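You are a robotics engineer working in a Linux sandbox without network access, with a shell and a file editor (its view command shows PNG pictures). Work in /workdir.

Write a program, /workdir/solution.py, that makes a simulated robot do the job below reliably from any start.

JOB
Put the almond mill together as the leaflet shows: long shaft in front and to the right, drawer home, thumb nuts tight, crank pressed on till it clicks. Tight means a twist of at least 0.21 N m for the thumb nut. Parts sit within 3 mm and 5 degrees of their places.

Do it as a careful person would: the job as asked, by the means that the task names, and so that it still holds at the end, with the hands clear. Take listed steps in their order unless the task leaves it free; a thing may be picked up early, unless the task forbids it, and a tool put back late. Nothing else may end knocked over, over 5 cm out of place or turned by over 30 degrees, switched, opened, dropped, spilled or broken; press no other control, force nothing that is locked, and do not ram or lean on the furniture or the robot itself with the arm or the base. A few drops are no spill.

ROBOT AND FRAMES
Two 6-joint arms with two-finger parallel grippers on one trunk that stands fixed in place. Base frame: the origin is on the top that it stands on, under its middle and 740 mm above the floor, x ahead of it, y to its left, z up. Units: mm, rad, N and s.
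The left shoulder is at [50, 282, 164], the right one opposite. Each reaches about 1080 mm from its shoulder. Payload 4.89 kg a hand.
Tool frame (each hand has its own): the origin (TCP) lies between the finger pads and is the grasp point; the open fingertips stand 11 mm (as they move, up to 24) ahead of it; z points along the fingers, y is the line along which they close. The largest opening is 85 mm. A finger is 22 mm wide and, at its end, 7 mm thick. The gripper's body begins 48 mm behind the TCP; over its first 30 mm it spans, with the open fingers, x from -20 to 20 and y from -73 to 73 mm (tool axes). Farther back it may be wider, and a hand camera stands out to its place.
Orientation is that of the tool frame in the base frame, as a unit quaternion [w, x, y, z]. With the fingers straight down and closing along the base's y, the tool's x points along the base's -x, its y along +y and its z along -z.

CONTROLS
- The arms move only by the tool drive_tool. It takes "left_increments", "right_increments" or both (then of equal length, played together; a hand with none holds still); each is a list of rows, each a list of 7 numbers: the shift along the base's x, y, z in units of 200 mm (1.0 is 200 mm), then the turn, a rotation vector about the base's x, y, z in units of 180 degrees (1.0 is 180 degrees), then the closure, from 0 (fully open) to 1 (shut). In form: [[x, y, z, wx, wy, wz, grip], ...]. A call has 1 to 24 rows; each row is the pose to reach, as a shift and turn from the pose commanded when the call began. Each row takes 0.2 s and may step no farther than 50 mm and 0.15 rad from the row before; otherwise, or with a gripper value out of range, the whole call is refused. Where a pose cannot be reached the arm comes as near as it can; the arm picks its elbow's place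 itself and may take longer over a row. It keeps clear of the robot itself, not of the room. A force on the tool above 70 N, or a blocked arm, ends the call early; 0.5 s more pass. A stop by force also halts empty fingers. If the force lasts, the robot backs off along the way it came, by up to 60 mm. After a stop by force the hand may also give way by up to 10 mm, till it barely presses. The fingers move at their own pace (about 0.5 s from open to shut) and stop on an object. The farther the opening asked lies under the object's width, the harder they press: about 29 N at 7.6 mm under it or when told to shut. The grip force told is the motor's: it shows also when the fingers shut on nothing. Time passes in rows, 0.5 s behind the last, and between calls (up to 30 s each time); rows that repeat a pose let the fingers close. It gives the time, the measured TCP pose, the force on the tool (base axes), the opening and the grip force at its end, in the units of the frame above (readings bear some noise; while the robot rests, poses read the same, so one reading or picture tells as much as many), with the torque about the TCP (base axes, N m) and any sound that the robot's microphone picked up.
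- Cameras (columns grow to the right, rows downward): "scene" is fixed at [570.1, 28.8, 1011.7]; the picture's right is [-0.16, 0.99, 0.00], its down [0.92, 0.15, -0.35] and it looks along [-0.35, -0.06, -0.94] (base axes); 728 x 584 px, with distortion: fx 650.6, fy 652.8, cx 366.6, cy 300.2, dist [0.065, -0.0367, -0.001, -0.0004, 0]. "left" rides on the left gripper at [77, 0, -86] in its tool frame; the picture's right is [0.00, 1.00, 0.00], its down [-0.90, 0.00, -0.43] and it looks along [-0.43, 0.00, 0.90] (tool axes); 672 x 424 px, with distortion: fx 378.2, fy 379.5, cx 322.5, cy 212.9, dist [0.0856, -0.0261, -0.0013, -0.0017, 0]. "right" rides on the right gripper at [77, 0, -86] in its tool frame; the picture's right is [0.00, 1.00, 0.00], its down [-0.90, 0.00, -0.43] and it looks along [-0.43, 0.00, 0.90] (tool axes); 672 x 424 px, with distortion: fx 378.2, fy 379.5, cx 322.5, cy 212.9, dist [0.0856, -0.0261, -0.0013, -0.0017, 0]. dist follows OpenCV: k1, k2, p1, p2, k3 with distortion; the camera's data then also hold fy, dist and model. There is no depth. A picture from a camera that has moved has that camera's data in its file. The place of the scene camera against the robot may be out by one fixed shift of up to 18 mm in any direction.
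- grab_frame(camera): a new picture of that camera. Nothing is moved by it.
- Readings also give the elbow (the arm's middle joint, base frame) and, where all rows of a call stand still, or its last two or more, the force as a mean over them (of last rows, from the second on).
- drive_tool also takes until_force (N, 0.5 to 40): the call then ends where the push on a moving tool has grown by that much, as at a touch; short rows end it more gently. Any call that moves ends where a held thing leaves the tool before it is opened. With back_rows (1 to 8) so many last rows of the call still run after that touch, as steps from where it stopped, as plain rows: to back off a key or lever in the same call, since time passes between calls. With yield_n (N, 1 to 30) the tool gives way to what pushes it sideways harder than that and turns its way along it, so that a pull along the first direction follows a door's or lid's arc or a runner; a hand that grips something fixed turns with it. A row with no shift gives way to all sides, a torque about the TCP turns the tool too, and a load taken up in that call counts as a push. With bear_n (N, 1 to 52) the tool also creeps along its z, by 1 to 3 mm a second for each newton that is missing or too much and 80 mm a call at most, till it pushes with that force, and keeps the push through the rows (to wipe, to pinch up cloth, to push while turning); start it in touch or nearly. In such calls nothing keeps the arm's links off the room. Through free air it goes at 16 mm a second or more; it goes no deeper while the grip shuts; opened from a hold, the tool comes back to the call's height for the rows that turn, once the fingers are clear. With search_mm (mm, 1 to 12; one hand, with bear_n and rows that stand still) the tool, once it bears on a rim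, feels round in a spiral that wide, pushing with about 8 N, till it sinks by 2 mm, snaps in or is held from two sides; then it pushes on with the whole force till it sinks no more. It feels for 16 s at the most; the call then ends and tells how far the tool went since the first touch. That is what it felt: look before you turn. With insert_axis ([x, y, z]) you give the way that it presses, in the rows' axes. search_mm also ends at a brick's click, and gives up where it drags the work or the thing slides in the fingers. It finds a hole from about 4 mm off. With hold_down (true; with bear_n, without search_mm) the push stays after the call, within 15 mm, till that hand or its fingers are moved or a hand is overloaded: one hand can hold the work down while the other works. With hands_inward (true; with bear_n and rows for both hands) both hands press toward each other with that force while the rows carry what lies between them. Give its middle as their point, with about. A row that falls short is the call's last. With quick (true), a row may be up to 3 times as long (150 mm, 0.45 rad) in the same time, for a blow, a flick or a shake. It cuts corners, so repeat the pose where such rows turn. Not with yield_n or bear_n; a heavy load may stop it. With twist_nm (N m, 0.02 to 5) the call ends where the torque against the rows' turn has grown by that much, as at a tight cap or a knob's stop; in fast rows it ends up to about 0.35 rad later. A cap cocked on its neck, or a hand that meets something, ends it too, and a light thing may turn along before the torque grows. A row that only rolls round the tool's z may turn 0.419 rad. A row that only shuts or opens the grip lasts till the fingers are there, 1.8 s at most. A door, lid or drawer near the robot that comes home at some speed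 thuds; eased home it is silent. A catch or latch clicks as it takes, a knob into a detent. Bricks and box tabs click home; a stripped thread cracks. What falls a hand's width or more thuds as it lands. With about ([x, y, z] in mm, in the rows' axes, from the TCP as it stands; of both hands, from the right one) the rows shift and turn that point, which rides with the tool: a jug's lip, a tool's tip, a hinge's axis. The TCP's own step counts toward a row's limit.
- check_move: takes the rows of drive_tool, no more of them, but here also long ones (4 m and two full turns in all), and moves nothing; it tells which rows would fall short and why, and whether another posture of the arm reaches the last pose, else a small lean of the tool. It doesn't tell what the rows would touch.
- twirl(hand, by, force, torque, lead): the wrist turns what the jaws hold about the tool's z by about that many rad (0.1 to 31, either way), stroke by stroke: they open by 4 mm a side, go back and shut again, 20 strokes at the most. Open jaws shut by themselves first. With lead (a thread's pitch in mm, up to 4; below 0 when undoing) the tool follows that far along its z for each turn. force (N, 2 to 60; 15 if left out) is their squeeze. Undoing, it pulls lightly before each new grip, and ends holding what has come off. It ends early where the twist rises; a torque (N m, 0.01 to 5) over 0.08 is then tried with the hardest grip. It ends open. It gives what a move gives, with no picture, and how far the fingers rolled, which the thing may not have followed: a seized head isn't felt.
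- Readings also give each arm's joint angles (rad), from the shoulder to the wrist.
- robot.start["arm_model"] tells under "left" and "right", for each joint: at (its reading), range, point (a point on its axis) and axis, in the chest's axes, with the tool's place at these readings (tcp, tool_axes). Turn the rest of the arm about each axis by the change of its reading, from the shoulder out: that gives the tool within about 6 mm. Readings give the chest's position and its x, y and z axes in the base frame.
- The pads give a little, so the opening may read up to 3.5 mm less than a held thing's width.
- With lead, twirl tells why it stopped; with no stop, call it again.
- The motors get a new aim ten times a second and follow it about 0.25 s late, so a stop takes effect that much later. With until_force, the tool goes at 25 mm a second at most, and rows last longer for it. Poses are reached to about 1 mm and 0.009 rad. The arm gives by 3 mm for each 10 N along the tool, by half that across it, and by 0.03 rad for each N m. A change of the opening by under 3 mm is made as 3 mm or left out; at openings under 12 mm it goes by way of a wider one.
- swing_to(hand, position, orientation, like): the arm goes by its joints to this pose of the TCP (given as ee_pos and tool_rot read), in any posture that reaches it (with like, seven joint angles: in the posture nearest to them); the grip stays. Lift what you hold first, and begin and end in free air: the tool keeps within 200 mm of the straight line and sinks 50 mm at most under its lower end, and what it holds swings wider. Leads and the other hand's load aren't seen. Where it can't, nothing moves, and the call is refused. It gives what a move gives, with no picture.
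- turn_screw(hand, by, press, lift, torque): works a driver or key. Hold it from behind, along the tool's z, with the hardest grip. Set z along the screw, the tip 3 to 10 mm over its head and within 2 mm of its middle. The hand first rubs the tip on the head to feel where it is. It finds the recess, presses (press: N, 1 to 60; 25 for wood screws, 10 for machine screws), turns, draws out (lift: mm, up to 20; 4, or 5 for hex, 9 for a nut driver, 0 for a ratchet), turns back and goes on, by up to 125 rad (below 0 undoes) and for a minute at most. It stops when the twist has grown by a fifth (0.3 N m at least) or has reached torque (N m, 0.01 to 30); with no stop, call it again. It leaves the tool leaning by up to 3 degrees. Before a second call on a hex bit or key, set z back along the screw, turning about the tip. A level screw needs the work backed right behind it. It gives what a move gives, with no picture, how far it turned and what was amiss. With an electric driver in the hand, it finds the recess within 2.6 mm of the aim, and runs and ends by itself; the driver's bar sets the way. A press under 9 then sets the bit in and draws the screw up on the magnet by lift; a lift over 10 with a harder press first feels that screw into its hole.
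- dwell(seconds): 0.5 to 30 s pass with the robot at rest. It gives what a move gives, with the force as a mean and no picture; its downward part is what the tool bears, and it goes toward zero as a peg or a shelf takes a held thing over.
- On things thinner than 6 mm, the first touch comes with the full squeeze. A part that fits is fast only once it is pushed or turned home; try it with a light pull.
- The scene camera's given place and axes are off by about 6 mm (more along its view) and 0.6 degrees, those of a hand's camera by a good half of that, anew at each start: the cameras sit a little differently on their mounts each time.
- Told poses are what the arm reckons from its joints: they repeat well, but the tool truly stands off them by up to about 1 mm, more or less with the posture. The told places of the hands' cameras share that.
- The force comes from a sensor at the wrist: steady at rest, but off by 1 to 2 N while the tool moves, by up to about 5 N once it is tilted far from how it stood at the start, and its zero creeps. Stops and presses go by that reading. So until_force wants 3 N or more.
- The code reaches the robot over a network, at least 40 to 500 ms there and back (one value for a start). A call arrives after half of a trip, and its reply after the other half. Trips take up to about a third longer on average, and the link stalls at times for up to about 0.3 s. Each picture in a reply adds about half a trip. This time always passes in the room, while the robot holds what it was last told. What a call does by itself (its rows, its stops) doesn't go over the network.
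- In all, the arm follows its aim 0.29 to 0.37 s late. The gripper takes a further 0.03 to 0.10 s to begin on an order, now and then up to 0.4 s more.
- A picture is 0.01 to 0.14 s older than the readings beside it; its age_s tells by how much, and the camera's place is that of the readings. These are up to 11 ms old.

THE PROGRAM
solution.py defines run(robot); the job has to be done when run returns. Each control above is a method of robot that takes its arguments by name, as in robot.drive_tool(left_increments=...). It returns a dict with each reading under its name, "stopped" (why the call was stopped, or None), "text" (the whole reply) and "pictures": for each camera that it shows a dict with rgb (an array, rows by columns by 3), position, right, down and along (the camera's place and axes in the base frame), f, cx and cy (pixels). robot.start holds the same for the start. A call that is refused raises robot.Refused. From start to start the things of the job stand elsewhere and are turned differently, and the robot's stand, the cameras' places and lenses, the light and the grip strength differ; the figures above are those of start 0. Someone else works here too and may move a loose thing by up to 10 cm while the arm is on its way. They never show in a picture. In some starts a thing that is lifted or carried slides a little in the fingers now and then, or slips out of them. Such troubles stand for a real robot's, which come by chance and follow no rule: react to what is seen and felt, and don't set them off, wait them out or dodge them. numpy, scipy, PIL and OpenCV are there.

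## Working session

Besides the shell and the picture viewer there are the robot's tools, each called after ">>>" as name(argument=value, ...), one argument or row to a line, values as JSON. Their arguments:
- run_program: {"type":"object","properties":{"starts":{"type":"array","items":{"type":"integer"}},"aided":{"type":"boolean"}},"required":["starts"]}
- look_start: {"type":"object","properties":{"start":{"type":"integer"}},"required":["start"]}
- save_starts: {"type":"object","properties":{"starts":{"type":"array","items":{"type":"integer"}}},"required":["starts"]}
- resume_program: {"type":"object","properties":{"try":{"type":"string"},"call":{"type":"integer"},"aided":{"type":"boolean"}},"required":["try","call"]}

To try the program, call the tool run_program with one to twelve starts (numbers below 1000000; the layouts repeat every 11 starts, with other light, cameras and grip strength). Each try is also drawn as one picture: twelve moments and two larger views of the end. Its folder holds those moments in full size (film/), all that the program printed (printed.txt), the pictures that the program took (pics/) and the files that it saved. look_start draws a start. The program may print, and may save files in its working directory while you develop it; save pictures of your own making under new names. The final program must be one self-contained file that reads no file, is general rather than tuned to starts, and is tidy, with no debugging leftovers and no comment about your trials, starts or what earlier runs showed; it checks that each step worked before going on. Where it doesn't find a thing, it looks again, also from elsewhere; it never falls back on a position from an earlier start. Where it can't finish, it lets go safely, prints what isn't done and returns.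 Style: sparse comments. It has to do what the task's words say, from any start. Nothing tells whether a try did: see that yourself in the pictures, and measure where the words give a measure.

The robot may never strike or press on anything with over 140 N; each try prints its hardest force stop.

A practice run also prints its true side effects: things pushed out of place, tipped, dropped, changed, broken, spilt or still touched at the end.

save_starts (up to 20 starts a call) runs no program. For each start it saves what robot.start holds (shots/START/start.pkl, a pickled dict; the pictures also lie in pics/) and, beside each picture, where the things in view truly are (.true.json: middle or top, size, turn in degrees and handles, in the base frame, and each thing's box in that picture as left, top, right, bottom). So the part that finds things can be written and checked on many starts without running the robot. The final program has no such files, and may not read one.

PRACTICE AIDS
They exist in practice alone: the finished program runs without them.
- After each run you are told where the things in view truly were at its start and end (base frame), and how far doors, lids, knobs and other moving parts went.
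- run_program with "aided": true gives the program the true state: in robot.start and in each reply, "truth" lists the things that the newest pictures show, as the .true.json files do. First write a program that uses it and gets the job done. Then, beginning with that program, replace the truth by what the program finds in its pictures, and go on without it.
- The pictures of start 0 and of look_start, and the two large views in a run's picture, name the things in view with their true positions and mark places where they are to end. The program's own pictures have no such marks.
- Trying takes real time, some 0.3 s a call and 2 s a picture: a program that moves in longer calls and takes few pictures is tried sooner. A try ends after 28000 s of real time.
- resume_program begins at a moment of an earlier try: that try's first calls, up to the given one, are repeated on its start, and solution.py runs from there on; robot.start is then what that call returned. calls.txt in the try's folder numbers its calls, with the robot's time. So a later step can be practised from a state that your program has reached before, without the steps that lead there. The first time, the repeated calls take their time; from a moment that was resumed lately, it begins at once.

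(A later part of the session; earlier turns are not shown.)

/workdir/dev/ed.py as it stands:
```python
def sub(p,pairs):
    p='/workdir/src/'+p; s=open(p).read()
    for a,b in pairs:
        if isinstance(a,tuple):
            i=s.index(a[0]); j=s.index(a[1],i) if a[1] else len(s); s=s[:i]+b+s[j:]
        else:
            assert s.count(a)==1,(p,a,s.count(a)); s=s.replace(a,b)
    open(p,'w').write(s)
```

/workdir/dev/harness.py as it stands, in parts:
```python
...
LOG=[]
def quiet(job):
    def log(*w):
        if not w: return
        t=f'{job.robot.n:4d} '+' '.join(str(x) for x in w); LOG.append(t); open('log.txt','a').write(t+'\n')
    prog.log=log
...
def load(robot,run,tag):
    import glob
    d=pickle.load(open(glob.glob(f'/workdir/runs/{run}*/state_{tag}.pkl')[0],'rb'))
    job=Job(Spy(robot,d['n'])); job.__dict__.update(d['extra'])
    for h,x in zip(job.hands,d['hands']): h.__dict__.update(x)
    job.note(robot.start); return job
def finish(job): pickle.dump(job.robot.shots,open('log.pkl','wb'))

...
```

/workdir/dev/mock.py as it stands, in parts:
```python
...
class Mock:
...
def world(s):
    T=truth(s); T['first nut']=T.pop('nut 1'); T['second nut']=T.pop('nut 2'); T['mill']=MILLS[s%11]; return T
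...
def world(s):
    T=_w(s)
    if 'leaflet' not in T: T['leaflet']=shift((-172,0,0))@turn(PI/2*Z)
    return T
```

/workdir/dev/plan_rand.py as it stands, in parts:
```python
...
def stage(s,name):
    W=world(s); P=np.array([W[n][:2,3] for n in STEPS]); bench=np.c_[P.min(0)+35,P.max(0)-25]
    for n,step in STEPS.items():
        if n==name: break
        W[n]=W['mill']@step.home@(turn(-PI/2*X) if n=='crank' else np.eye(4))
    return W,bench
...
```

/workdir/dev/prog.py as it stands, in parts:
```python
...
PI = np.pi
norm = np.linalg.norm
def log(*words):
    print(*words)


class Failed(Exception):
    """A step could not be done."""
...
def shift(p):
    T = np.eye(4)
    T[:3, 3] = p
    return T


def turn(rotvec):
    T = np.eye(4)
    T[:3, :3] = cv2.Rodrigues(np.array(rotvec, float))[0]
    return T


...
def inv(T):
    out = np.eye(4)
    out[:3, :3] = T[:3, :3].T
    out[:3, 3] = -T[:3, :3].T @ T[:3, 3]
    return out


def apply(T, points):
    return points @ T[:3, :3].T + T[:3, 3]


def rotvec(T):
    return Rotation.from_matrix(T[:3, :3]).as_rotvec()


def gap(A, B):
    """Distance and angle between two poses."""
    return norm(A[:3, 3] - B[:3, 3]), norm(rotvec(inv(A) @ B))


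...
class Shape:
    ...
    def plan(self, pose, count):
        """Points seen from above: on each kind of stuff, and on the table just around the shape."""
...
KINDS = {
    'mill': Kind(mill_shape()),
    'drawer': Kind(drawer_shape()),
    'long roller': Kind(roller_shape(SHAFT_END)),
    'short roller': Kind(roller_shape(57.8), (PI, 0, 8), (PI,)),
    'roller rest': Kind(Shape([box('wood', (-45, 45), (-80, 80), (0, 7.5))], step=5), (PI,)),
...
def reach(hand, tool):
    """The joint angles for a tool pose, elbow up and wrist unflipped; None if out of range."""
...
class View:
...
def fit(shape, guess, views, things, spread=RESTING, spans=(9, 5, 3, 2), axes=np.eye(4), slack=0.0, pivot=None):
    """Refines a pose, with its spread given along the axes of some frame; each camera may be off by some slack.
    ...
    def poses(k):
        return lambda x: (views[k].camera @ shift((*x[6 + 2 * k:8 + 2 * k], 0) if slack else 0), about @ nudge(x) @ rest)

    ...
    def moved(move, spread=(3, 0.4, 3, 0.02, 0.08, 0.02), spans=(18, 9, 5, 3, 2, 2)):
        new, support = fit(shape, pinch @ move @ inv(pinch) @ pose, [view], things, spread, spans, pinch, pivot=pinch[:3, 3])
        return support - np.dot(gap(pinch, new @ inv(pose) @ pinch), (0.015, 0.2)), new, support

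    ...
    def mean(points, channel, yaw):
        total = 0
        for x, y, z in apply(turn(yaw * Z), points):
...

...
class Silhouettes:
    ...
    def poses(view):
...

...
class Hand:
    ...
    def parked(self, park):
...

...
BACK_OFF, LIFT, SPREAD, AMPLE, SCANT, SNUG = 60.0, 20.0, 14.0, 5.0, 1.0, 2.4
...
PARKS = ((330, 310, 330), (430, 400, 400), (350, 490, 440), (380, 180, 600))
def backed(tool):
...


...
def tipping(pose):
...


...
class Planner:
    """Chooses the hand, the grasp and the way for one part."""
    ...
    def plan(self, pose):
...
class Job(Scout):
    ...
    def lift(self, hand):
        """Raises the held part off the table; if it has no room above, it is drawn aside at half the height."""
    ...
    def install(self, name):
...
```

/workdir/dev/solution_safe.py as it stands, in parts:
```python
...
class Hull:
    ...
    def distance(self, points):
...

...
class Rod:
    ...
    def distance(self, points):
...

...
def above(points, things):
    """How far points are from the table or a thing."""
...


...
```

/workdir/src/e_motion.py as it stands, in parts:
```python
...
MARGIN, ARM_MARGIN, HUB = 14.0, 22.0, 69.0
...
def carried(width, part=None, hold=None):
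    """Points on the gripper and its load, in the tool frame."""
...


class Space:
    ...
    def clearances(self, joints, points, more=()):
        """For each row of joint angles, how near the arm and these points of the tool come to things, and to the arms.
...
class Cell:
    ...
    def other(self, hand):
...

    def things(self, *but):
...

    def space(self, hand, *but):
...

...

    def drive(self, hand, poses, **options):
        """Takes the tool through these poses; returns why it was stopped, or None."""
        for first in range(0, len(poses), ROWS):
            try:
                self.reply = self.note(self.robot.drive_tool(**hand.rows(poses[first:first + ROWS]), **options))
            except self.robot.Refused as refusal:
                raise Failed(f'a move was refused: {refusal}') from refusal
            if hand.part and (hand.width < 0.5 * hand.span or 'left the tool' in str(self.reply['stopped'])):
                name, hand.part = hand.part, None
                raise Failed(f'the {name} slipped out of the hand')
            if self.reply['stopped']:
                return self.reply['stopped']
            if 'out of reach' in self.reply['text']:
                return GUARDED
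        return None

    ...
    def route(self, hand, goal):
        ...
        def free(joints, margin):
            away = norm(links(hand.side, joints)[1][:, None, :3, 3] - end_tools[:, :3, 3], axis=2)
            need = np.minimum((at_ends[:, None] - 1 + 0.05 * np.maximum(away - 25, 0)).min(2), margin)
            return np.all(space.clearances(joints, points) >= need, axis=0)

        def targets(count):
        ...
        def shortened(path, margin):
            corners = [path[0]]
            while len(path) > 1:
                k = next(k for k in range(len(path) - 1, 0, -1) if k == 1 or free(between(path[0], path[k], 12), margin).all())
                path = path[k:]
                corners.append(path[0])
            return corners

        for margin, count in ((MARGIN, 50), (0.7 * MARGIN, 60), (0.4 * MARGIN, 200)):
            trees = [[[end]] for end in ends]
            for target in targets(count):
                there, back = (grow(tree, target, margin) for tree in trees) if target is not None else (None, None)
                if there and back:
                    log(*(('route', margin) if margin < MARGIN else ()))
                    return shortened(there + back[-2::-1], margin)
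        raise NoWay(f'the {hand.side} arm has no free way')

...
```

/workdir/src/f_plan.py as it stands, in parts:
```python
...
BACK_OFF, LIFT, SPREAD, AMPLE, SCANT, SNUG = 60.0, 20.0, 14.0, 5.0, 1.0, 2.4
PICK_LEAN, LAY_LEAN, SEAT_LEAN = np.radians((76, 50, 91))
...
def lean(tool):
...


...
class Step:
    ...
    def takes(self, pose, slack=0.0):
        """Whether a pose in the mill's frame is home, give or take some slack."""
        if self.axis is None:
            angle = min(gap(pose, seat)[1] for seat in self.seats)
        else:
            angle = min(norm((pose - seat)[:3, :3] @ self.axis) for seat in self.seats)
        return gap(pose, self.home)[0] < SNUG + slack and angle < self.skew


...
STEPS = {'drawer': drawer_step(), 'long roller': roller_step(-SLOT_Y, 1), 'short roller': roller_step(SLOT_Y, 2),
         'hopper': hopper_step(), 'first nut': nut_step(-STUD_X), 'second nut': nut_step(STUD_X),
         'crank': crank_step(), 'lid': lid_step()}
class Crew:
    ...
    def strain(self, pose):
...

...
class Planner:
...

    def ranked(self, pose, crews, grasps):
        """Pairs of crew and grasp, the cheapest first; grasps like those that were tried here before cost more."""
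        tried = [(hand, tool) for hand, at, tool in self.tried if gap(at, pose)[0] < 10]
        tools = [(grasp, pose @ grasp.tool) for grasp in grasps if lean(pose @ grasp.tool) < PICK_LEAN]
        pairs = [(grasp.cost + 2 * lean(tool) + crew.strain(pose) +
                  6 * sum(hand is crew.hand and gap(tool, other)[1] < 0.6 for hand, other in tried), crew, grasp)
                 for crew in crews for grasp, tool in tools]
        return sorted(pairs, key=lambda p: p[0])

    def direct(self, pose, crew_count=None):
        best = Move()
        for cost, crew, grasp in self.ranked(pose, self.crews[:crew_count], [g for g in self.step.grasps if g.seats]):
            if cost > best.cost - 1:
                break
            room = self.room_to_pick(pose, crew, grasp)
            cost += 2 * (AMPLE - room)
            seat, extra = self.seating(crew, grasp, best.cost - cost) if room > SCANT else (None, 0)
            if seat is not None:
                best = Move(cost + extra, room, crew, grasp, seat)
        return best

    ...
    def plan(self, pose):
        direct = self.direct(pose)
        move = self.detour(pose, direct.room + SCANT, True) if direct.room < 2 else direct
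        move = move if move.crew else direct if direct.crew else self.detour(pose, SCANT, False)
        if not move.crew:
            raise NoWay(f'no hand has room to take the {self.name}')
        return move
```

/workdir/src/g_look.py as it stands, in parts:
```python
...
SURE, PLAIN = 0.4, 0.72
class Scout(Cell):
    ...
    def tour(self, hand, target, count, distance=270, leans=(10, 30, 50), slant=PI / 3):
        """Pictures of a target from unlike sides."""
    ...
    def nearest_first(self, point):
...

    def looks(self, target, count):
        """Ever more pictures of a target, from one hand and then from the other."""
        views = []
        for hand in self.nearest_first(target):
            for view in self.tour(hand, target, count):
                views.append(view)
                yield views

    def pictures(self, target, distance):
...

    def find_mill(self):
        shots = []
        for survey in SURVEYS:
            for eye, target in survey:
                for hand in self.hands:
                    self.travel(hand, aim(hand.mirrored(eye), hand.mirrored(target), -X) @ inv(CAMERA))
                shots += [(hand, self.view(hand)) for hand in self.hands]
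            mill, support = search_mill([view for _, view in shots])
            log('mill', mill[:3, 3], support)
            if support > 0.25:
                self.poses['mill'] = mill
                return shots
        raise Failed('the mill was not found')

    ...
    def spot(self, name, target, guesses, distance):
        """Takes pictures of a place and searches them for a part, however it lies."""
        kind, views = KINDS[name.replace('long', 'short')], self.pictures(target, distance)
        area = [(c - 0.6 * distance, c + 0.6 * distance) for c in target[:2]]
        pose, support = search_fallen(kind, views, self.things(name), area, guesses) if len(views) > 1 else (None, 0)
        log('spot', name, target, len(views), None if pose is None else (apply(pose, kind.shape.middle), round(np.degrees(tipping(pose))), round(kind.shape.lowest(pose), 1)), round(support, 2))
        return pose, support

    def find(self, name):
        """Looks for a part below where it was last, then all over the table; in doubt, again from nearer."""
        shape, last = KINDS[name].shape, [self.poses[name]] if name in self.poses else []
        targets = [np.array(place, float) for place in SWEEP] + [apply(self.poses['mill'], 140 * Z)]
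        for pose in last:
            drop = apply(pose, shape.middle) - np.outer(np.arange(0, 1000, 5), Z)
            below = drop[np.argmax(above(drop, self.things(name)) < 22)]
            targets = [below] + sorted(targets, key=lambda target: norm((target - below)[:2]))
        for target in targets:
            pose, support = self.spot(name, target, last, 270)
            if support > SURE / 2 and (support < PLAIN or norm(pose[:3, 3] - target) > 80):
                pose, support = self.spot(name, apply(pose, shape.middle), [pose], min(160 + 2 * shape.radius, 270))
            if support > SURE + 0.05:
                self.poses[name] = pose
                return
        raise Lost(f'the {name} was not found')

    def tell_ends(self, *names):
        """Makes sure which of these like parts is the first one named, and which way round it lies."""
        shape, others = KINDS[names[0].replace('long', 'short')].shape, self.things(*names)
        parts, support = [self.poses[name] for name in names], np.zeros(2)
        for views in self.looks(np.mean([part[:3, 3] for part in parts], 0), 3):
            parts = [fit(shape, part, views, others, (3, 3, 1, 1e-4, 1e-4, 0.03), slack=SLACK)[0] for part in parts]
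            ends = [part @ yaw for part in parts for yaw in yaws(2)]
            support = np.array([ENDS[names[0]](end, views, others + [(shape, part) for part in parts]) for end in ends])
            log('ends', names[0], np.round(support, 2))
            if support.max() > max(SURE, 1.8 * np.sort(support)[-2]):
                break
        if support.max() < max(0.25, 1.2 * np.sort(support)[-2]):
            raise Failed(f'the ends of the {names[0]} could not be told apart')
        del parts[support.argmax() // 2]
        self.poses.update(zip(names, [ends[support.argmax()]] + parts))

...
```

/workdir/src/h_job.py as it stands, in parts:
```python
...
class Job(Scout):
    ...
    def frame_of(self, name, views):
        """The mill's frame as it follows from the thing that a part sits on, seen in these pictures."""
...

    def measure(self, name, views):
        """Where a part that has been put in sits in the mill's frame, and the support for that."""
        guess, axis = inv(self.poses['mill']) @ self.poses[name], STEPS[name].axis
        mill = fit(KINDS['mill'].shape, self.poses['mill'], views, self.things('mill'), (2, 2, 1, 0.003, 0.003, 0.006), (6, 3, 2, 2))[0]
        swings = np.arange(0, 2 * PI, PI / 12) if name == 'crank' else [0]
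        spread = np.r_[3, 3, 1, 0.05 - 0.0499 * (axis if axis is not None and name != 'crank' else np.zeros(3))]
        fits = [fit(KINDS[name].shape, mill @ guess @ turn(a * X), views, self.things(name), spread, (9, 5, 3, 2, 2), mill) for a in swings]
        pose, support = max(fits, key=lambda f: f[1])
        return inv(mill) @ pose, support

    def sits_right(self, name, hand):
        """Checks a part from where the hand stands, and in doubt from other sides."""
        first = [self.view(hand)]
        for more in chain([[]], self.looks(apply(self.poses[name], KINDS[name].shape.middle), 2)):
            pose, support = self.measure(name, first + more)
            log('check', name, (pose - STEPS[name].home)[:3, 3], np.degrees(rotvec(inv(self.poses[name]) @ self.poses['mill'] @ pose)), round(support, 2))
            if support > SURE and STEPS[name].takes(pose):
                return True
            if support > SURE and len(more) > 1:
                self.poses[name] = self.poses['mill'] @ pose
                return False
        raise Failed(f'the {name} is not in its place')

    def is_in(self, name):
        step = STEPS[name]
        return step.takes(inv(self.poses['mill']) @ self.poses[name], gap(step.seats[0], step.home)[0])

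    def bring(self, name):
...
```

View /tmp/a.png

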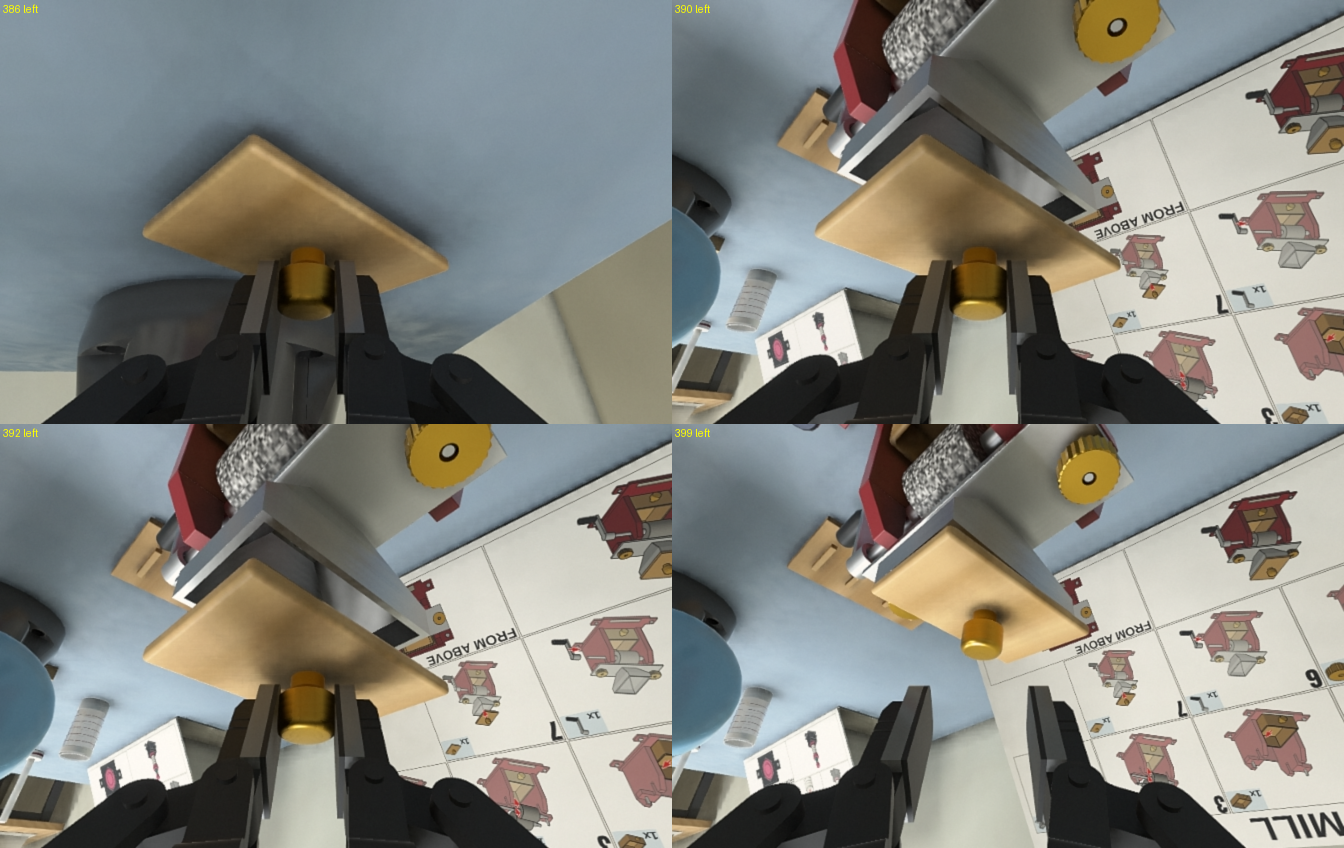

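View /workdir/runs/044_start48/film.png

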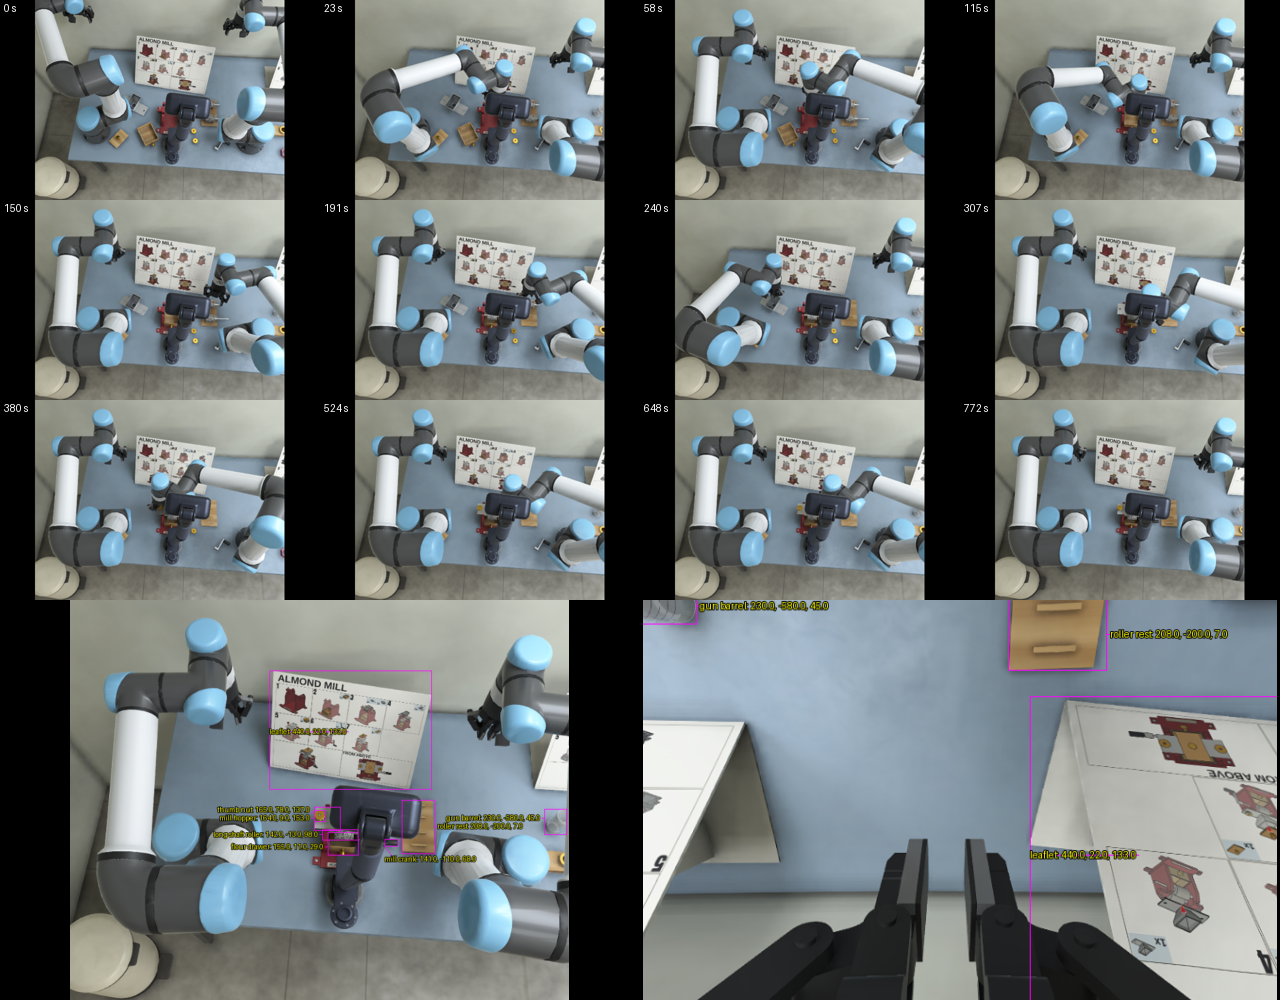

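```bash
cd /workdir && grep -h "seat lid\|check lid\|went since" runs/033*/log.txt runs/044*/log.txt | cut -c1-150; for p in drawer "long roller" "short roller" hopper "first nut" "second nut" crank lid; do echo -n "$p: "; grep -h "check $p" runs/033*/log.txt runs/044*/log.txt | awk '{printf "%s ", $NF}'; echo; done; grep -h "seat " runs/033*/log.txt runs/044*/log.txt | grep -v lid | awk '{k=$3; if($4!="short")k=k $4; for(i=4;i<=NF;i++) if($i=="short" && $(i+1)!="roller"){v=$(i+1);break}; a[k]=a[k] " " v} END{for(k in a) print k, a[k]}'
```

```text
 163   [163] extra {'the right tool went since the first touch': [0.8, 0.4, -8.6]}
 425 seat lid short 2.0 [-0.65  0.93  2.06] [ 1.7 -0.3 -0.2]
 428 check lid [ 1.57 -0.32  0.48] [ 0.01  0.34 -0.12] 0.63
 131   [131] extra {'the right tool went since the first touch': [-0.3, -0.4, -0.4]}
 581   [581] extra {'the right tool went since the first touch': [0.2, 12.3, -2.4]}
 607 seat lid short 0.3 [0.49 0.16 0.39] [ 0.5 -2.1  0.2]
 610 check lid [ 2.58 -0.26 -0.63] [-0.08  0.63 -1.38] 0.86
 612 check lid [ 1.57 -0.12  0.1 ] [ 0.3   1.06 -1.12] 0.81
 584   [584] extra {'the left tool went since the first touch': [-1.0, -11.0, 0.9]}
 613   [613] extra {'the right tool went since the first touch': [0.8, 1.4, 0.0]}
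 613 seat lid short 6.4 [ 0.71 -0.67  6.41] [-0.8  0.1  0.9]
 620   [620] extra {'the right tool went since the first touch': [2.2, 0.8, -0.3]}
 620 seat lid short 6.9 [ 0.51 -1.07  6.9 ] [-10.4   3.1   6. ]
 631   [631] extra {'the right tool went since the first touch': [0.7, 1.6, 0.2]}
 631 seat lid short 7.3 [ 1.21 -0.65  7.32] [-1.  -0.5  1.2]
 659 seat lid short -1.7 [ 0.11 -0.23 -1.69] [-1.   0.6  1.6]
 662 check lid [ 1.    0.4  -1.13] [-0.69  0.01  0.31] 0.88
  90   [90] extra {'the right tool went since the first touch': [-1.3, -0.3, -0.7]}
 401   [401] extra {'the right tool went since the first touch': [0.1, 10.1, 0.1]}
 430   [430] extra {'the left tool went since the first touch': [-0.7, -0.6, -6.4]}
 430 seat lid short -0.5 [ 1.16 -1.61 -0.52] [-0.1  1.4  0.8]
 433 check lid [1.39 0.09 0.29] [0.62 0.52 0.02] 0.54
 506 seat lid short -0.5 [-0.38 -0.1  -0.48] [0.9 1.1 0.2]
 509 check lid [ 1.45  0.84 -1.22] [-0.05 -1.93 -0.71] 0.92
 143   [143] extra {'the right tool went since the first touch': [-0.3, -0.6, -8.3]}
 537   [537] extra {'the right tool went since the first touch': [0.2, 10.2, 0.0]}
 561 seat lid short -2.4 [ 0.38 -0.07 -2.34] [1.7 1.3 1.4]
 564 check lid [-1.65 -0.16 -0.11] [ 0.2  -0.14 -0.94] 0.65
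 613 seat lid short -0.8 [ 0.07 -0.09 -0.83] [ 1.6 -0.4 -0.5]
 616 check lid [ 0.62  0.55 -0.05] [-0.1   1.7  -0.98] 0.87
 379   [379] extra {'the left tool went since the first touch': [3.2, 12.5, 3.6]}
 426 seat lid short -0.7 [-0.14  0.48 -0.73] [-0.3  0.4  0.8]
 429 check lid [ 0.29  0.17 -0.5 ] [-0.64 -0.05  0.41] 0.87
 422   [422] extra {'the left tool went since the first touch': [-1.1, 0.6, -0.3]}
 422 seat lid short -1.5 [ 0.89 -0.56 -1.49] [-0.5 -0.1  2.2]
 425 check lid [ 0.52  0.12 -0.49] [0.16 0.85 0.24] 0.77
 397 seat lid short -1.3 [-1.01  0.15 -1.28] [-3.4  0.9  4.1]
 400 check lid [-0.52  0.44 -1.12] [ 0.33 -0.61  0.34] 0.82
 165   [165] extra {'the left tool went since the first touch': [0.2, 0.2, -0.5]}
 280   [280] extra {'the left tool went since the first touch': [0.2, 0.5, -0.6]}
 498   [498] extra {'the left tool went since the first touch': [8.5, -0.6, 4.9]}
 517   [517] extra {'the left tool went since the first touch': [-0.7, -0.1, -2.4]}
 526   [526] extra {'the left tool went since the first touch': [0.1, 0.1, -3.0]}
 627 seat lid short 2.9 [-0.27 -0.2   2.88] [1.4 0.8 0.2]
 630 check lid [-0.73 -0.76 -0.66] [-0.35 -1.    0.11] 0.79
  96   [96] extra {'the right tool went since the first touch': [4.3, -0.8, -1.1]}
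 426 seat lid short 1.0 [-0.2   1.24  1.05] [2.1 2.2 1.9]
 429 check lid [ 1.99 -0.4   0.39] [-0.08  0.2  -0.55] 0.65
 259   [259] extra {'the left tool went since the first touch': [1.6, 0.9, -3.2]}
 566 seat lid short -1.6 [ 0.01 -0.15 -1.59] [ 1.2 -0.9  1.8]
 569 check lid [ 1.28 -0.24 -1.12] [-0.71 -0.05 -0.55] 0.86
 396   [396] extra {'the left tool went since the first touch': [0.8, -1.6, -2.6]}
 396 seat lid short 1.8 [0.29 1.34 1.76] [-2.2 -1.   1.2]
 399 check lid [-0.68  0.3  -0.21] [-2.04  1.58 -0.43] 0.49
 455   [455] extra {'the right tool went since the first touch': [-0.9, 0.8, 4.5]}
 479 seat lid short 0.0 [ 0.23  0.04 -0.03] [-1.2 -0.6  0.3]
 482 check lid [ 0.99 -0.56 -0.17] [0.86 0.09 0.12] 0.9
 138   [138] extra {'the right tool went since the first touch': [0.1, 0.1, -0.5]}
 603 seat lid short -0.5 [-0.14 -0.42 -0.49] [ 0.  -0.3  0.6]
 606 check lid [ 0.12 -0.29 -0.56] [-0.11 -0.   -0.99] 0.7
 443   [443] extra {'the left tool went since the first touch': [1.5, -0.6, -5.8]}
 443 seat lid short -2.2 [ 1.7   1.49 -2.22] [ 1.8 -0.9  2.1]
 446 check lid [ 1.06 -0.35 -0.38] [0.92 1.38 0.47] 0.74
  71   [71] extra {'the right tool went since the first touch': [-0.5, -1.1, 0.1]}
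 271   [271] extra {'the right tool went since the first touch': [0.0, -0.4, -0.3]}
 430 seat lid short -0.5 [-0.28  0.05 -0.45] [ 0.5 -0.5  0.1]
 433 check lid [-1.07 -0.29  0.27] [ 0.24  0.12 -0.13] 0.67
 167   [167] extra {'the right tool went since the first touch': [-0.7, -2.1, -10.7]}
 453   [453] extra {'the left tool went since the first touch': [3.4, -1.1, -4.6]}
 453 seat lid short -1.4 [ 0.71  2.76 -1.38] [-0.2 -0.1  0.2]
 456 check lid [ 1.88  2.1  -0.57] [ 1.05 -0.37 -0.04] 0.7
 458 check lid [ 1.88  2.02 -0.9 ] [ 0.75 -0.51 -0.12] 0.76
 460 check lid [1.67 2.15 0.33] [-0.52  0.24 -0.15] 0.75
 477 seat lid short -0.6 [ 0.16 -0.92 -0.55] [0.6 0.6 2.2]
 480 check lid [ 0.37  0.31 -0.45] [-0.78  0.15  0.17] 0.79
 575 seat lid short 2.7 [ 0.7  -0.3   2.68] [ 1.5  0.7 -0.2]
 578 check lid [ 2.01 -0.37 -0.82] [ 0.09  0.13 -1.3 ] 0.71
drawer: 0.66 0.69 0.76 0.75 0.72 0.75 0.76 0.71 0.73 0.68 0.7 0.7 0.78 0.75 0.73 0.72 0.7 0.75 0.74 0.67 0.74 0.75 0.78 
long roller: 0.85 0.78 0.85 0.86 0.8 0.8 0.74 0.88 0.82 0.79 0.78 0.79 0.85 0.82 0.87 0.76 0.77 0.82 0.83 0.79 0.78 0.81 
short roller: 0.87 0.9 0.83 0.87 0.87 0.87 0.88 0.88 0.89 0.87 0.82 0.85 0.86 0.84 0.89 0.86 0.88 0.84 0.84 0.86 0.88 0.81 
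hopper: 0.76 0.8 0.79 0.81 0.77 0.8 0.81 0.8 0.81 0.69 0.76 0.8 0.81 0.77 0.8 0.67 0.79 0.77 0.78 0.8 0.75 0.71 
first nut: 0.74 0.75 0.67 0.77 0.72 0.78 0.82 0.77 0.72 0.8 0.7 0.75 0.8 0.74 0.82 0.8 0.74 0.79 0.79 0.85 0.73 0.79 
second nut: 0.79 0.84 0.83 0.8 0.79 0.82 0.78 0.82 0.77 0.75 0.71 0.82 0.84 0.72 0.82 0.79 0.84 0.77 0.84 0.79 0.82 0.83 
crank: 0.84 0.79 0.56 0.53 0.59 0.78 0.57 0.81 0.76 0.86 0.78 0.73 0.82 0.76 0.76 0.78 0.86 0.9 0.57 0.56 0.77 0.59 
lid: 0.63 0.86 0.81 0.88 0.54 0.92 0.65 0.87 0.87 0.77 0.82 0.79 0.65 0.86 0.49 0.9 0.7 0.74 0.67 0.7 0.76 0.75 0.79 0.71 
shortroller  -0.2 0.0 0.1 -0.9 0.6 0.1 0.0 -0.1 -0.4 0.1 -0.1 -0.1 0.0 -0.4 -0.3 0.0 -0.0 -0.6 -0.1 -0.1 -0.1 0.1
hopper  1.5 0.9 1.1 0.8 1.6 0.9 0.2 1.0 1.1 1.2 0.9 1.0 0.9 1.1 0.7 1.2 1.2 0.8 0.9 1.1 1.8 1.2
crank  0.8 -0.1 0.2 0.5 0.1 -0.6 -1.6 -0.9 -0.6 1.1 -11.6 12.5 12.4 0.1 1.0 0.9 -0.5 0.0 0.3 0.3 0.5 -0.1 1.0 0.7
longroller  -0.8 -0.1 -0.1 -0.0 -0.4 -0.4 -0.4 0.2 0.2 -0.3 0.2 0.3 -0.4 -0.5 -0.6 -0.6 -0.9 -0.3 -0.3 -0.9 -1.0 -0.3
drawer  -1.2 -0.8 0.1 -0.1 -0.6 1.8 2.8 1.8 0.7 -0.9 2.4 -0.2 0.8 0.4 0.4 0.4 1.4 1.4 1.4 0.9 1.2 0.5
secondnut  1.1 -1.9 -0.4 0.3 -0.7 0.7 -0.6 1.0 0.1 0.3 -1.0 -0.2 0.7 -4.0 0.1 1.3 0.4 0.9 1.2 -0.1 1.8 0.3
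firstnut  -2.8 0.0 0.1 0.2 0.3 -0.3 0.5 0.4 -1.5 -1.1 -1.5 0.1 1.6 -0.3 1.3 -0.2 1.0 -1.7 1.2 0.8 -1.3 0.5
```

```bash
cd /workdir && cat > /tmp/e.py <<'EOF'
import sys; sys.path.insert(0,'dev')
from ed import sub
sub('e_motion.py',[
("            need = np.minimum((at_ends[:, None] - 1 + 0.05 * np.maximum(away - 25, 0)).min(2), margin)\n            return np.all(space.clearances(joints, points) >= need, axis=0)\n",
 "            near_ends = (at_ends[:, None] - 1 + 0.05 * np.maximum(away - 25, 0)).min(2)\n"
 "            need = np.minimum(near_ends, np.clip(near_ends.min(0), 1, np.array(margin)[:, None]))\n"
 "            return np.all(space.clearances(joints, points) >= need, axis=0)\n"),
("        for margin, count in ((MARGIN, 50), (0.7 * MARGIN, 60), (0.4 * MARGIN, 200)):\n","        for *margin, count in ((MARGIN, MARGIN, 50), (10, 7, 60), (5.5, 2.5, 200)):\n"),
("if margin < MARGIN else","if margin[0] < MARGIN else"),
])
sub('f_plan.py',[
(("    def ranked(","    def direct("),'''    def ranked(self, pose, crews, grasps):
        """Pairs of crew and grasp, the cheapest first; those like one that was tried here cost more, after two they are out."""
        tried = [(hand, tool) for hand, at, tool in self.tried if gap(at, pose)[0] < 10]
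        pairs = []
        for grasp, crew in product((grasp for grasp in grasps if lean(pose @ grasp.tool) < PICK_LEAN), crews):
            tool = pose @ grasp.tool
            tries = sum(hand is crew.hand and gap(tool, other)[1] < 0.6 for hand, other in tried)
            if tries < 2:
                pairs.append((grasp.cost + 2 * lean(tool) + crew.strain(pose) + 6 * tries, crew, grasp))
        return sorted(pairs, key=lambda p: p[0])

'''),
("""        if not move.crew:
            raise NoWay""","""        if not move.crew:
            self.tried.clear()
            raise NoWay"""),
("        return gap(pose, self.home)[0] < SNUG + slack and angle < self.skew\n",
 "        off = (pose - self.home)[:3, 3]\n        return norm(off) < SNUG + slack and abs(off[2]) < 0.7 * SNUG + slack and angle < self.skew\n"),
])
sub('h_job.py',[
(("    def measure(","    def is_in("),'''    def measure(self, name, views):
        """Where a part that has been put in sits in the mill's frame, and the support for that."""
        mill, axis = self.poses['mill'], STEPS[name].axis
        swings = np.arange(0, 2 * PI, PI / 12) if name == 'crank' else [0]
        spread = np.r_[3, 3, 3, 0.08 - 0.0799 * (axis if axis is not None and name != 'crank' else np.zeros(3))]
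        fits = [fit(KINDS[name].shape, self.poses[name] @ turn(a * X), views, self.things(name), spread, (12, 9, 5, 3, 2, 2), mill)
                for a in swings]
        pose, support = max(fits, key=lambda f: f[1])
        return inv(mill) @ pose, support

    def sits_right(self, name, hand):
        """Checks a part from three sides or more, each camera placed by what the part sits on."""
        views = []
        for view in chain([self.view(hand)], self.sights(apply(self.poses[name], KINDS[name].shape.middle), 2)):
            view.camera = self.poses['mill'] @ inv(self.frame_of(name, [view])) @ view.camera
            views.append(view)
            if len(views) > 2:
                pose, support = self.measure(name, views)
                log('check', name, (pose - STEPS[name].home)[:3, 3], np.degrees(rotvec(inv(self.poses[name]) @ self.poses['mill'] @ pose)), round(support, 2))
                if support > SURE and STEPS[name].takes(pose):
                    return True
                if support > SURE and len(views) > 3:
                    self.poses[name] = self.poses['mill'] @ pose
                    return False
        raise Failed(f'the {name} is not in its place')

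''')])
sub('g_look.py',[
(("    def looks(","    def find_mill("),'''    def sights(self, target, count, distance=270):
        """Pictures of a target, so many from one hand and then from the other."""
        for hand in self.nearest_first(target):
            yield from self.tour(hand, target, count, distance)

'''),
("self.pictures(target, distance)","list(islice(self.sights(target, 3, distance), 3))"),
("""        parts, support = [self.poses[name] for name in names], np.zeros(2)
        for views in self.looks(np.mean([part[:3, 3] for part in parts], 0), 3):
""","""        parts, views, support = [self.poses[name] for name in names], [], np.zeros(2)
        for view in self.sights(np.mean([part[:3, 3] for part in parts], 0), 3):
            views.append(view)
"""),
])
EOF
python3 /tmp/e.py && python3 dev/build.py && cat dev/mock.py; sed -n '/def tour/,/def find_mill/p' src/g_look.py
```

```text
import sys; sys.path.insert(0,'/workdir/dev')
from data import *
class Mock:
    Refused=RuntimeError
    def __init__(s,start):
        s.start=pickle.load(open(f'/workdir/shots/{start}/start.pkl','rb')); s.r={k:v for k,v in s.start.items() if k not in('pictures','truth')}; s.r['stopped']=None; s.rows=0; s.calls=0
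    def drive_tool(s,**a):
        s.calls+=1
        for h in INWARD:
            rows=a.get(h+'_increments')
            if not rows: continue
            assert len(rows)<=24
            T0=tool_of(s.r,h); P=T0
            for r in rows:
                T=turn(np.array(r[3:6])*PI)@T0; T[:3,3]=T0[:3,3]+200*np.array(r[:3]); d,an=gap(P,T); assert d<=50 and an<=.15,(d,an); P=T; s.rows+=1
            q=reach(h,P); s.r=dict(s.r); s.r[h+'_ee_pos']=P[:3,3]; s.r[h+'_tool_rot']=np.roll(Rotation.from_matrix(P[:3,:3]).as_quat(),1); s.r[h+'_joint angles']=np.insert(q,2,0); s.r[h+'_gripper_width']=max(85*(1-rows[-1][6]),3)
        return s.r
MILLS=pickle.load(open('/workdir/dev/mills.pkl','rb'))
def world(s):
    T=truth(s); T['first nut']=T.pop('nut 1'); T['second nut']=T.pop('nut 2'); T['mill']=MILLS[s%11]; return T
_w=world
def world(s):
    T=_w(s)
    if 'leaflet' not in T: T['leaflet']=shift((-172,0,0))@turn(PI/2*Z)
    return T
    def tour(self, hand, target, count, distance=270, leans=(10, 30, 50), slant=PI / 3):
        """Pictures of a target from unlike sides."""
        self.park(self.other(hand))
        tools, visited = self.vantages(hand, target, distance, leans, slant), []
        for _ in range(min(len(tools), count + 3)):
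            tools.sort(key=lambda tool: -min([gap(tool, v)[1] for v in visited] + [1.6]))
            try:
                self.travel(hand, tools.pop(0))
            except Failed:
                continue
            visited.append(hand.tool)
            yield self.view(hand)
            if len(visited) == count:
                return

    def nearest_first(self, point):
        return sorted(self.hands, key=lambda hand: norm(point - shoulder(hand.side)))

    def sights(self, target, count, distance=270):
        """Pictures of a target, so many from one hand and then from the other."""
        for hand in self.nearest_first(target):
            yield from self.tour(hand, target, count, distance)

    def find_mill(self):
```

```bash
cd /workdir && cat > dev/routes.py <<'EOF'
"""offline: whole job's travels on the mock robot, plus getting away after a slip just after the lift"""
import sys; sys.path.insert(0,'/workdir/dev')
from mock import *
import prog,time
from plan_rand import moved,stage
def trial(s,W,names):
    m=Mock(s); m.r['text']=''; job=Job(m); job.poses=W; job.unseen=[]; out=[]; notes=[]
    prog.log=lambda *w: notes.append(w) if w and w[0]=='route' else None
    def note(tag,f,*a):
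        notes.clear(); t=time.time()
        try: f(*a); r=''.join(f'{tag}@{w[1][0]} ' for w in notes)
        except Failed as e: r=f'{tag}:FAIL({e}) '
        out.append(r+(f'{tag}={time.time()-t:.0f}s ' if time.time()-t>8 else '')); return 'FAIL' not in r
    def jump(hand,T,w=None):
        q=reach(hand.side,T); h=hand.side; m.r=dict(m.r); m.r[h+'_ee_pos']=T[:3,3]; m.r[h+'_tool_rot']=np.roll(Rotation.from_matrix(T[:3,:3]).as_quat(),1); m.r[h+'_joint angles']=np.insert(q,2,0)
        if w is not None: m.r[h+'_gripper_width']=w; hand.closure=1-w/85
        job.note(m.r)
    for h in job.hands: jump(h,h.parked(PARKS[0]))
    for name in names:
        step=STEPS[name]; out.append('|'+name[:2]+' ')
        for k in range(5):
            try: mv=Planner(name,W,job.hands,job.tried).plan(W[name])
            except NoWay: out.append('NOPLAN '); continue
            h=mv.crew.hand; P=W[name]; tool=P@mv.grasp.tool; job.tried.append((h,P,tool))
            if not(note('park',job.park,mv.crew.idle,mv.crew.park) and note('go',job.open_at,h,backed(tool)[-1],mv.grasp.width+SPREAD)): continue
            jump(h,tool,mv.grasp.width); h.part,h.hold,h.span=name,inv(mv.grasp.tool),1; job.lift(h); up=h.tool
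            h.part=None; jump(h,up,0); note('slip',job.park,h); h.part=name; jump(h,up,mv.grasp.width)
            end=mv.spot if mv.seat is None else W['mill']@mv.seat
            hover=shift(2*LIFT*Z)@end if mv.seat is None else W['mill']@shift(step.hover)@mv.seat
            if not note('carry',job.travel,h,hover@mv.grasp.tool):
                h.part=None; W[name]=P; jump(h,backed(tool)[-1]); continue
            h.part=None; W[name]=end; jump(h,backed(end@mv.grasp.tool)[-1],min(85,mv.grasp.width+2*step.play))
            if mv.seat is not None: break
            out.append('detour ')
        else: out.append('GAVE UP ')
        W[name]=W['mill']@step.home@(turn(-PI/2*X) if name=='crank' else np.eye(4))
        note('away',job.park,h)
    return ''.join(out)
if __name__=='__main__':
    if sys.argv[1]=='rand':
        rng=np.random.default_rng(int(sys.argv[2])); T0=time.time(); n=0; names=list(STEPS)
        while time.time()-T0<float(sys.argv[3]):
            s=int(rng.integers(11)); name=names[n%8]; W,_=stage(s,name); pose=moved(W,name,rng,n//8%2); n+=1
            if pose is None: continue
            W[name]=pose; r=trial(s,W,[name])
            if 'FAIL' in r or 'GAVE' in r or '=' in r: print(s,name,pose[:2,3].round(),round(np.degrees(np.arctan2(pose[1,0],pose[0,0]))),round(np.degrees(tipping(pose))),r,flush=True)
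        print('cases',n)
    else:
        for s in eval(sys.argv[1]): print(s,trial(s,world(s),list(STEPS)),flush=True)
EOF
(OMP_NUM_THREADS=1 timeout 560 python3 dev/routes.py "range(0,6)" > /tmp/p0.txt 2>&1 & OMP_NUM_THREADS=1 timeout 560 python3 dev/routes.py "range(6,11)" > /tmp/p1.txt 2>&1; wait; cat /tmp/p0.txt /tmp/p1.txt)
```

```text
0 |dr |lo |sh carry=9s |ho go=10s |fi |se |cr |li slip:FAIL(the right arm has no free way) slip=126s 
1 |dr |lo |sh |ho carry=12s |fi carry=15s |se |cr away@10 away=48s |li slip:FAIL(the left arm has no free way) slip=125s carry=10s 
6 |dr |lo |sh |ho |fi carry=20s |se go=9s |cr go:FAIL(the left arm has no free way) go=91s go:FAIL(the left arm has no free way) go=97s detour |li slip:FAIL(the left arm has no free way) slip=189s 
```

```bash
cd /workdir && cat > solution.py <<'EOF'
import sys; sys.path.insert(0,'/workdir/dev')
from harness import *
def run(robot):
    job=load(robot,'044_start48','lid'); quiet(job); job.done.remove('lid')
    try:
        print(job.sits_right('lid',job.hands[0]))
        job.install('lid')
    finally:
        finish(job); print(*LOG,sep='\n')
EOF
```

```text
(no output)
```

>>> resume_program(
  try="044_start48",
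  call=399,
)

```text
start 48: the program ran to its end; ended at 830 s after 31 calls; force stops 0; side effects: none; picture: runs/045_start48/film.png
truly, at the start (base frame, mm): flour drawer middle [45.0, 130.0, 21.0], turned -60.0 degrees; short shaft roller middle [250.0, -199.0, 30.0], turned 2.0 degrees; long shaft roller middle [166.0, -224.0, 30.0], turned 17.0 degrees; mill hopper middle [226.0, 232.0, 28.0], turned -116.0 degrees; hopper lid middle [23.0, 293.0, 17.0], turned -127.0 degrees; thumb nut middle [91.0, -115.0, 9.0], turned -64.0 degrees; thumb nut middle [37.0, -125.0, 9.0], turned -57.0 degrees; mill crank middle [19.0, -271.0, 9.0], turned -30.0 degrees; leaflet middle [440.0, 22.0, 133.0], turned -96.0 degrees
truly, at the end (base frame, mm): flour drawer middle [155.0, 11.0, 29.0], turned -90.0 degrees; long shaft roller middle [142.0, -13.0, 98.0], turned 180.0 degrees; mill hopper middle [164.0, 9.0, 153.0], turned 90.0 degrees; hopper lid middle [164.0, 9.0, 191.0], turned 90.0 degrees; thumb nut middle [165.0, -58.0, 137.0], turned -180.0 degrees; thumb nut middle [165.0, 78.0, 137.0], turned -172.0 degrees; mill crank middle [141.0, -110.0, 68.0], turned 180.0 degrees; roller rest middle [208.0, -200.0, 7.0], turned -89.0 degrees; leaflet middle [440.0, 22.0, 133.0], turned -96.0 degrees; gun barrel middle [230.0, -580.0, 45.0], turned -90.0 degrees
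False
 400   mill [ 1.27  0.14 -0.01] 0.88
 400   base [ 1.17 -0.14  0.25] [-0.  -0.   0.1] 0.74
 402   mill [ 1.5   0.34 -0.47] 0.85
 402   base [ 1.15 -0.47  0.12] [-0.   -0.03  0.17] 0.7
 404   mill [ 0.86 -0.88 -0.21] 0.86
 404   base [ 0.89 -0.5   0.32] [-0.    0.    0.04] 0.82
 404 check lid [-4.4  -0.68  4.26] [0.07 8.29 2.83] 0.74
 407   mill [-0.48 -0.01 -0.22] 0.82
 407   base [ 0.91 -0.4   0.1 ] [-0.   -0.   -0.04] 0.8
 407 check lid [-4.37 -0.65  4.27] [0.04 7.93 2.49] 0.77
 407 plan lid left [ 330. -310.  330.] room 5.0 lean 7 15
 410 glance lid 33.7 [ 0.82 -2.1  -1.43] 0.1 0.73
 414 glance lid 20.0 [ 0.9  -0.46  0.28] 2.3 0.67
 417   held [-0.08 -0.07 -0.05] [-0.1   0.86  0.07] 0.67 0.69
 417   mill [1.46 0.02 0.01] 0.78
 417   base [ 1.24 -0.75  0.39] [0.   0.12 0.08] 0.91
 419   held [-0.05 -0.02 -0.1 ] [-0.05  0.24 -0.03] 0.69 0.71
 419   mill [1.43 0.11 0.14] 0.82
 419   base [ 1.24 -0.72  0.42] [0.   0.13 0.08] 0.92
 423   [423] drive_tool stopped: stopped in row 2 (left hand): it sank and bears again, or is held from two sides; the commanded pose is now the measured one
 423   [423] extra {'the left tool went since the first touch': [-0.6, -0.9, -5.2]}
 423 seat lid short -1.3 [ 1.93 -0.95 -1.29] [-1.7 -2.3  2.4]
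 426   mill [ 1.38 -0.4  -0.18] 0.87
 426   base [ 0.81 -0.67  0.31] [-0.    0.08  0.29] 0.85
 428   mill [ 1.4  -0.08 -0.19] 0.88
 428   base [ 0.89 -0.55  0.37] [-0.    0.01  0.14] 0.86
 430   mill [-0.15 -0.99 -0.14] 0.7
 430   base [ 0.8  -0.69  0.21] [-0.   -0.01 -0.04] 0.86
 430 check lid [-0.48 -0.67  0.76] [-0.04  2.54 -0.01] 0.81
```

```bash
cd /workdir && cp dev/solution_safe.py solution.py && cat > /tmp/e.py <<'EOF'
import sys; sys.path.insert(0,'dev')
from ed import sub
sub('e_motion.py',[
("""                name, hand.part = hand.part, None
                raise Failed(f'the {name} slipped out of the hand')
""","""                raise Failed(f'the {self.lose(hand)} slipped out of the hand')
"""),
("    def drive(self, hand, poses, **options):",'''    def lose(self, hand):
        """Takes the part that has left a hand to lie straight below, clear of the fingers; returns its name."""
        name, hand.part = hand.part, None
        shape, fingers = KINDS[name].shape, apply(hand.tool, carried(hand.width))
        while (above(apply(self.poses[name], shape.middle[None]), self.things(name))[0] > 22
               or shape.distance(apply(inv(self.poses[name]), fingers)).min() < 3):
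            self.poses[name] = shift(-5 * Z) @ self.poses[name]
        return name

    def drive(self, hand, poses, **options):'''),
])
sub('g_look.py',[
("""            drop = apply(pose, shape.middle) - np.outer(np.arange(0, 1000, 5), Z)
            below = drop[np.argmax(above(drop, self.things(name)) < 22)]
            targets = [below] + sorted(targets, key=lambda target: norm((target - below)[:2]))
""","""            middle = apply(pose, shape.middle)
            targets = [middle] + sorted(targets, key=lambda target: norm((target - middle)[:2]))
"""),
("Looks for a part below where it was last,","Looks for a part where it was last,")])
EOF
python3 /tmp/e.py && python3 dev/build.py && sed -i "s/h.part=None; jump(h,up,0); note('slip',job.park,h)/h.span=0; jump(h,up,0); job.lose(h); note('slip',job.park,h)/" dev/routes.py; uptime; (OMP_NUM_THREADS=1 timeout 570 python3 dev/routes.py "range(0,6)" > /tmp/p0.txt 2>&1 & OMP_NUM_THREADS=1 timeout 570 python3 dev/routes.py "range(7,11)" > /tmp/p1.txt 2>&1; wait; cat /tmp/p0.txt /tmp/p1.txt)
```

```text
 11:32:16 up 10:37,  0 users,  load average: 0.03, 0.17, 0.56
0 |dr |lo carry=8s |sh carry=10s |ho go=10s |fi |se |cr |li 
1 |dr |lo |sh |ho carry=10s |fi carry=11s |se |cr away@10 away=49s |li carry=9s 
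2 |dr |lo |sh |ho |fi carry=24s |se |cr away@10 away=34s |li carry=9s 
3 |dr |lo |sh carry=9s |ho |fi |se |cr |li 
4 |dr carry=9s |lo |sh |ho |fi |se |cr |li 
5 |dr |lo |sh |ho |fi |se |cr detour |li 
7 |dr |lo |sh |ho |fi go=10s |se |cr |li carry=10s 
8 |dr carry=9s |lo |sh |ho |fi carry=9s |se |cr detour |li 
9 |dr |lo |sh |ho |fi |se |cr detour |li 
10 |dr carry=8s |lo |sh |ho |fi |se |cr away@10 away=23s |li 
```

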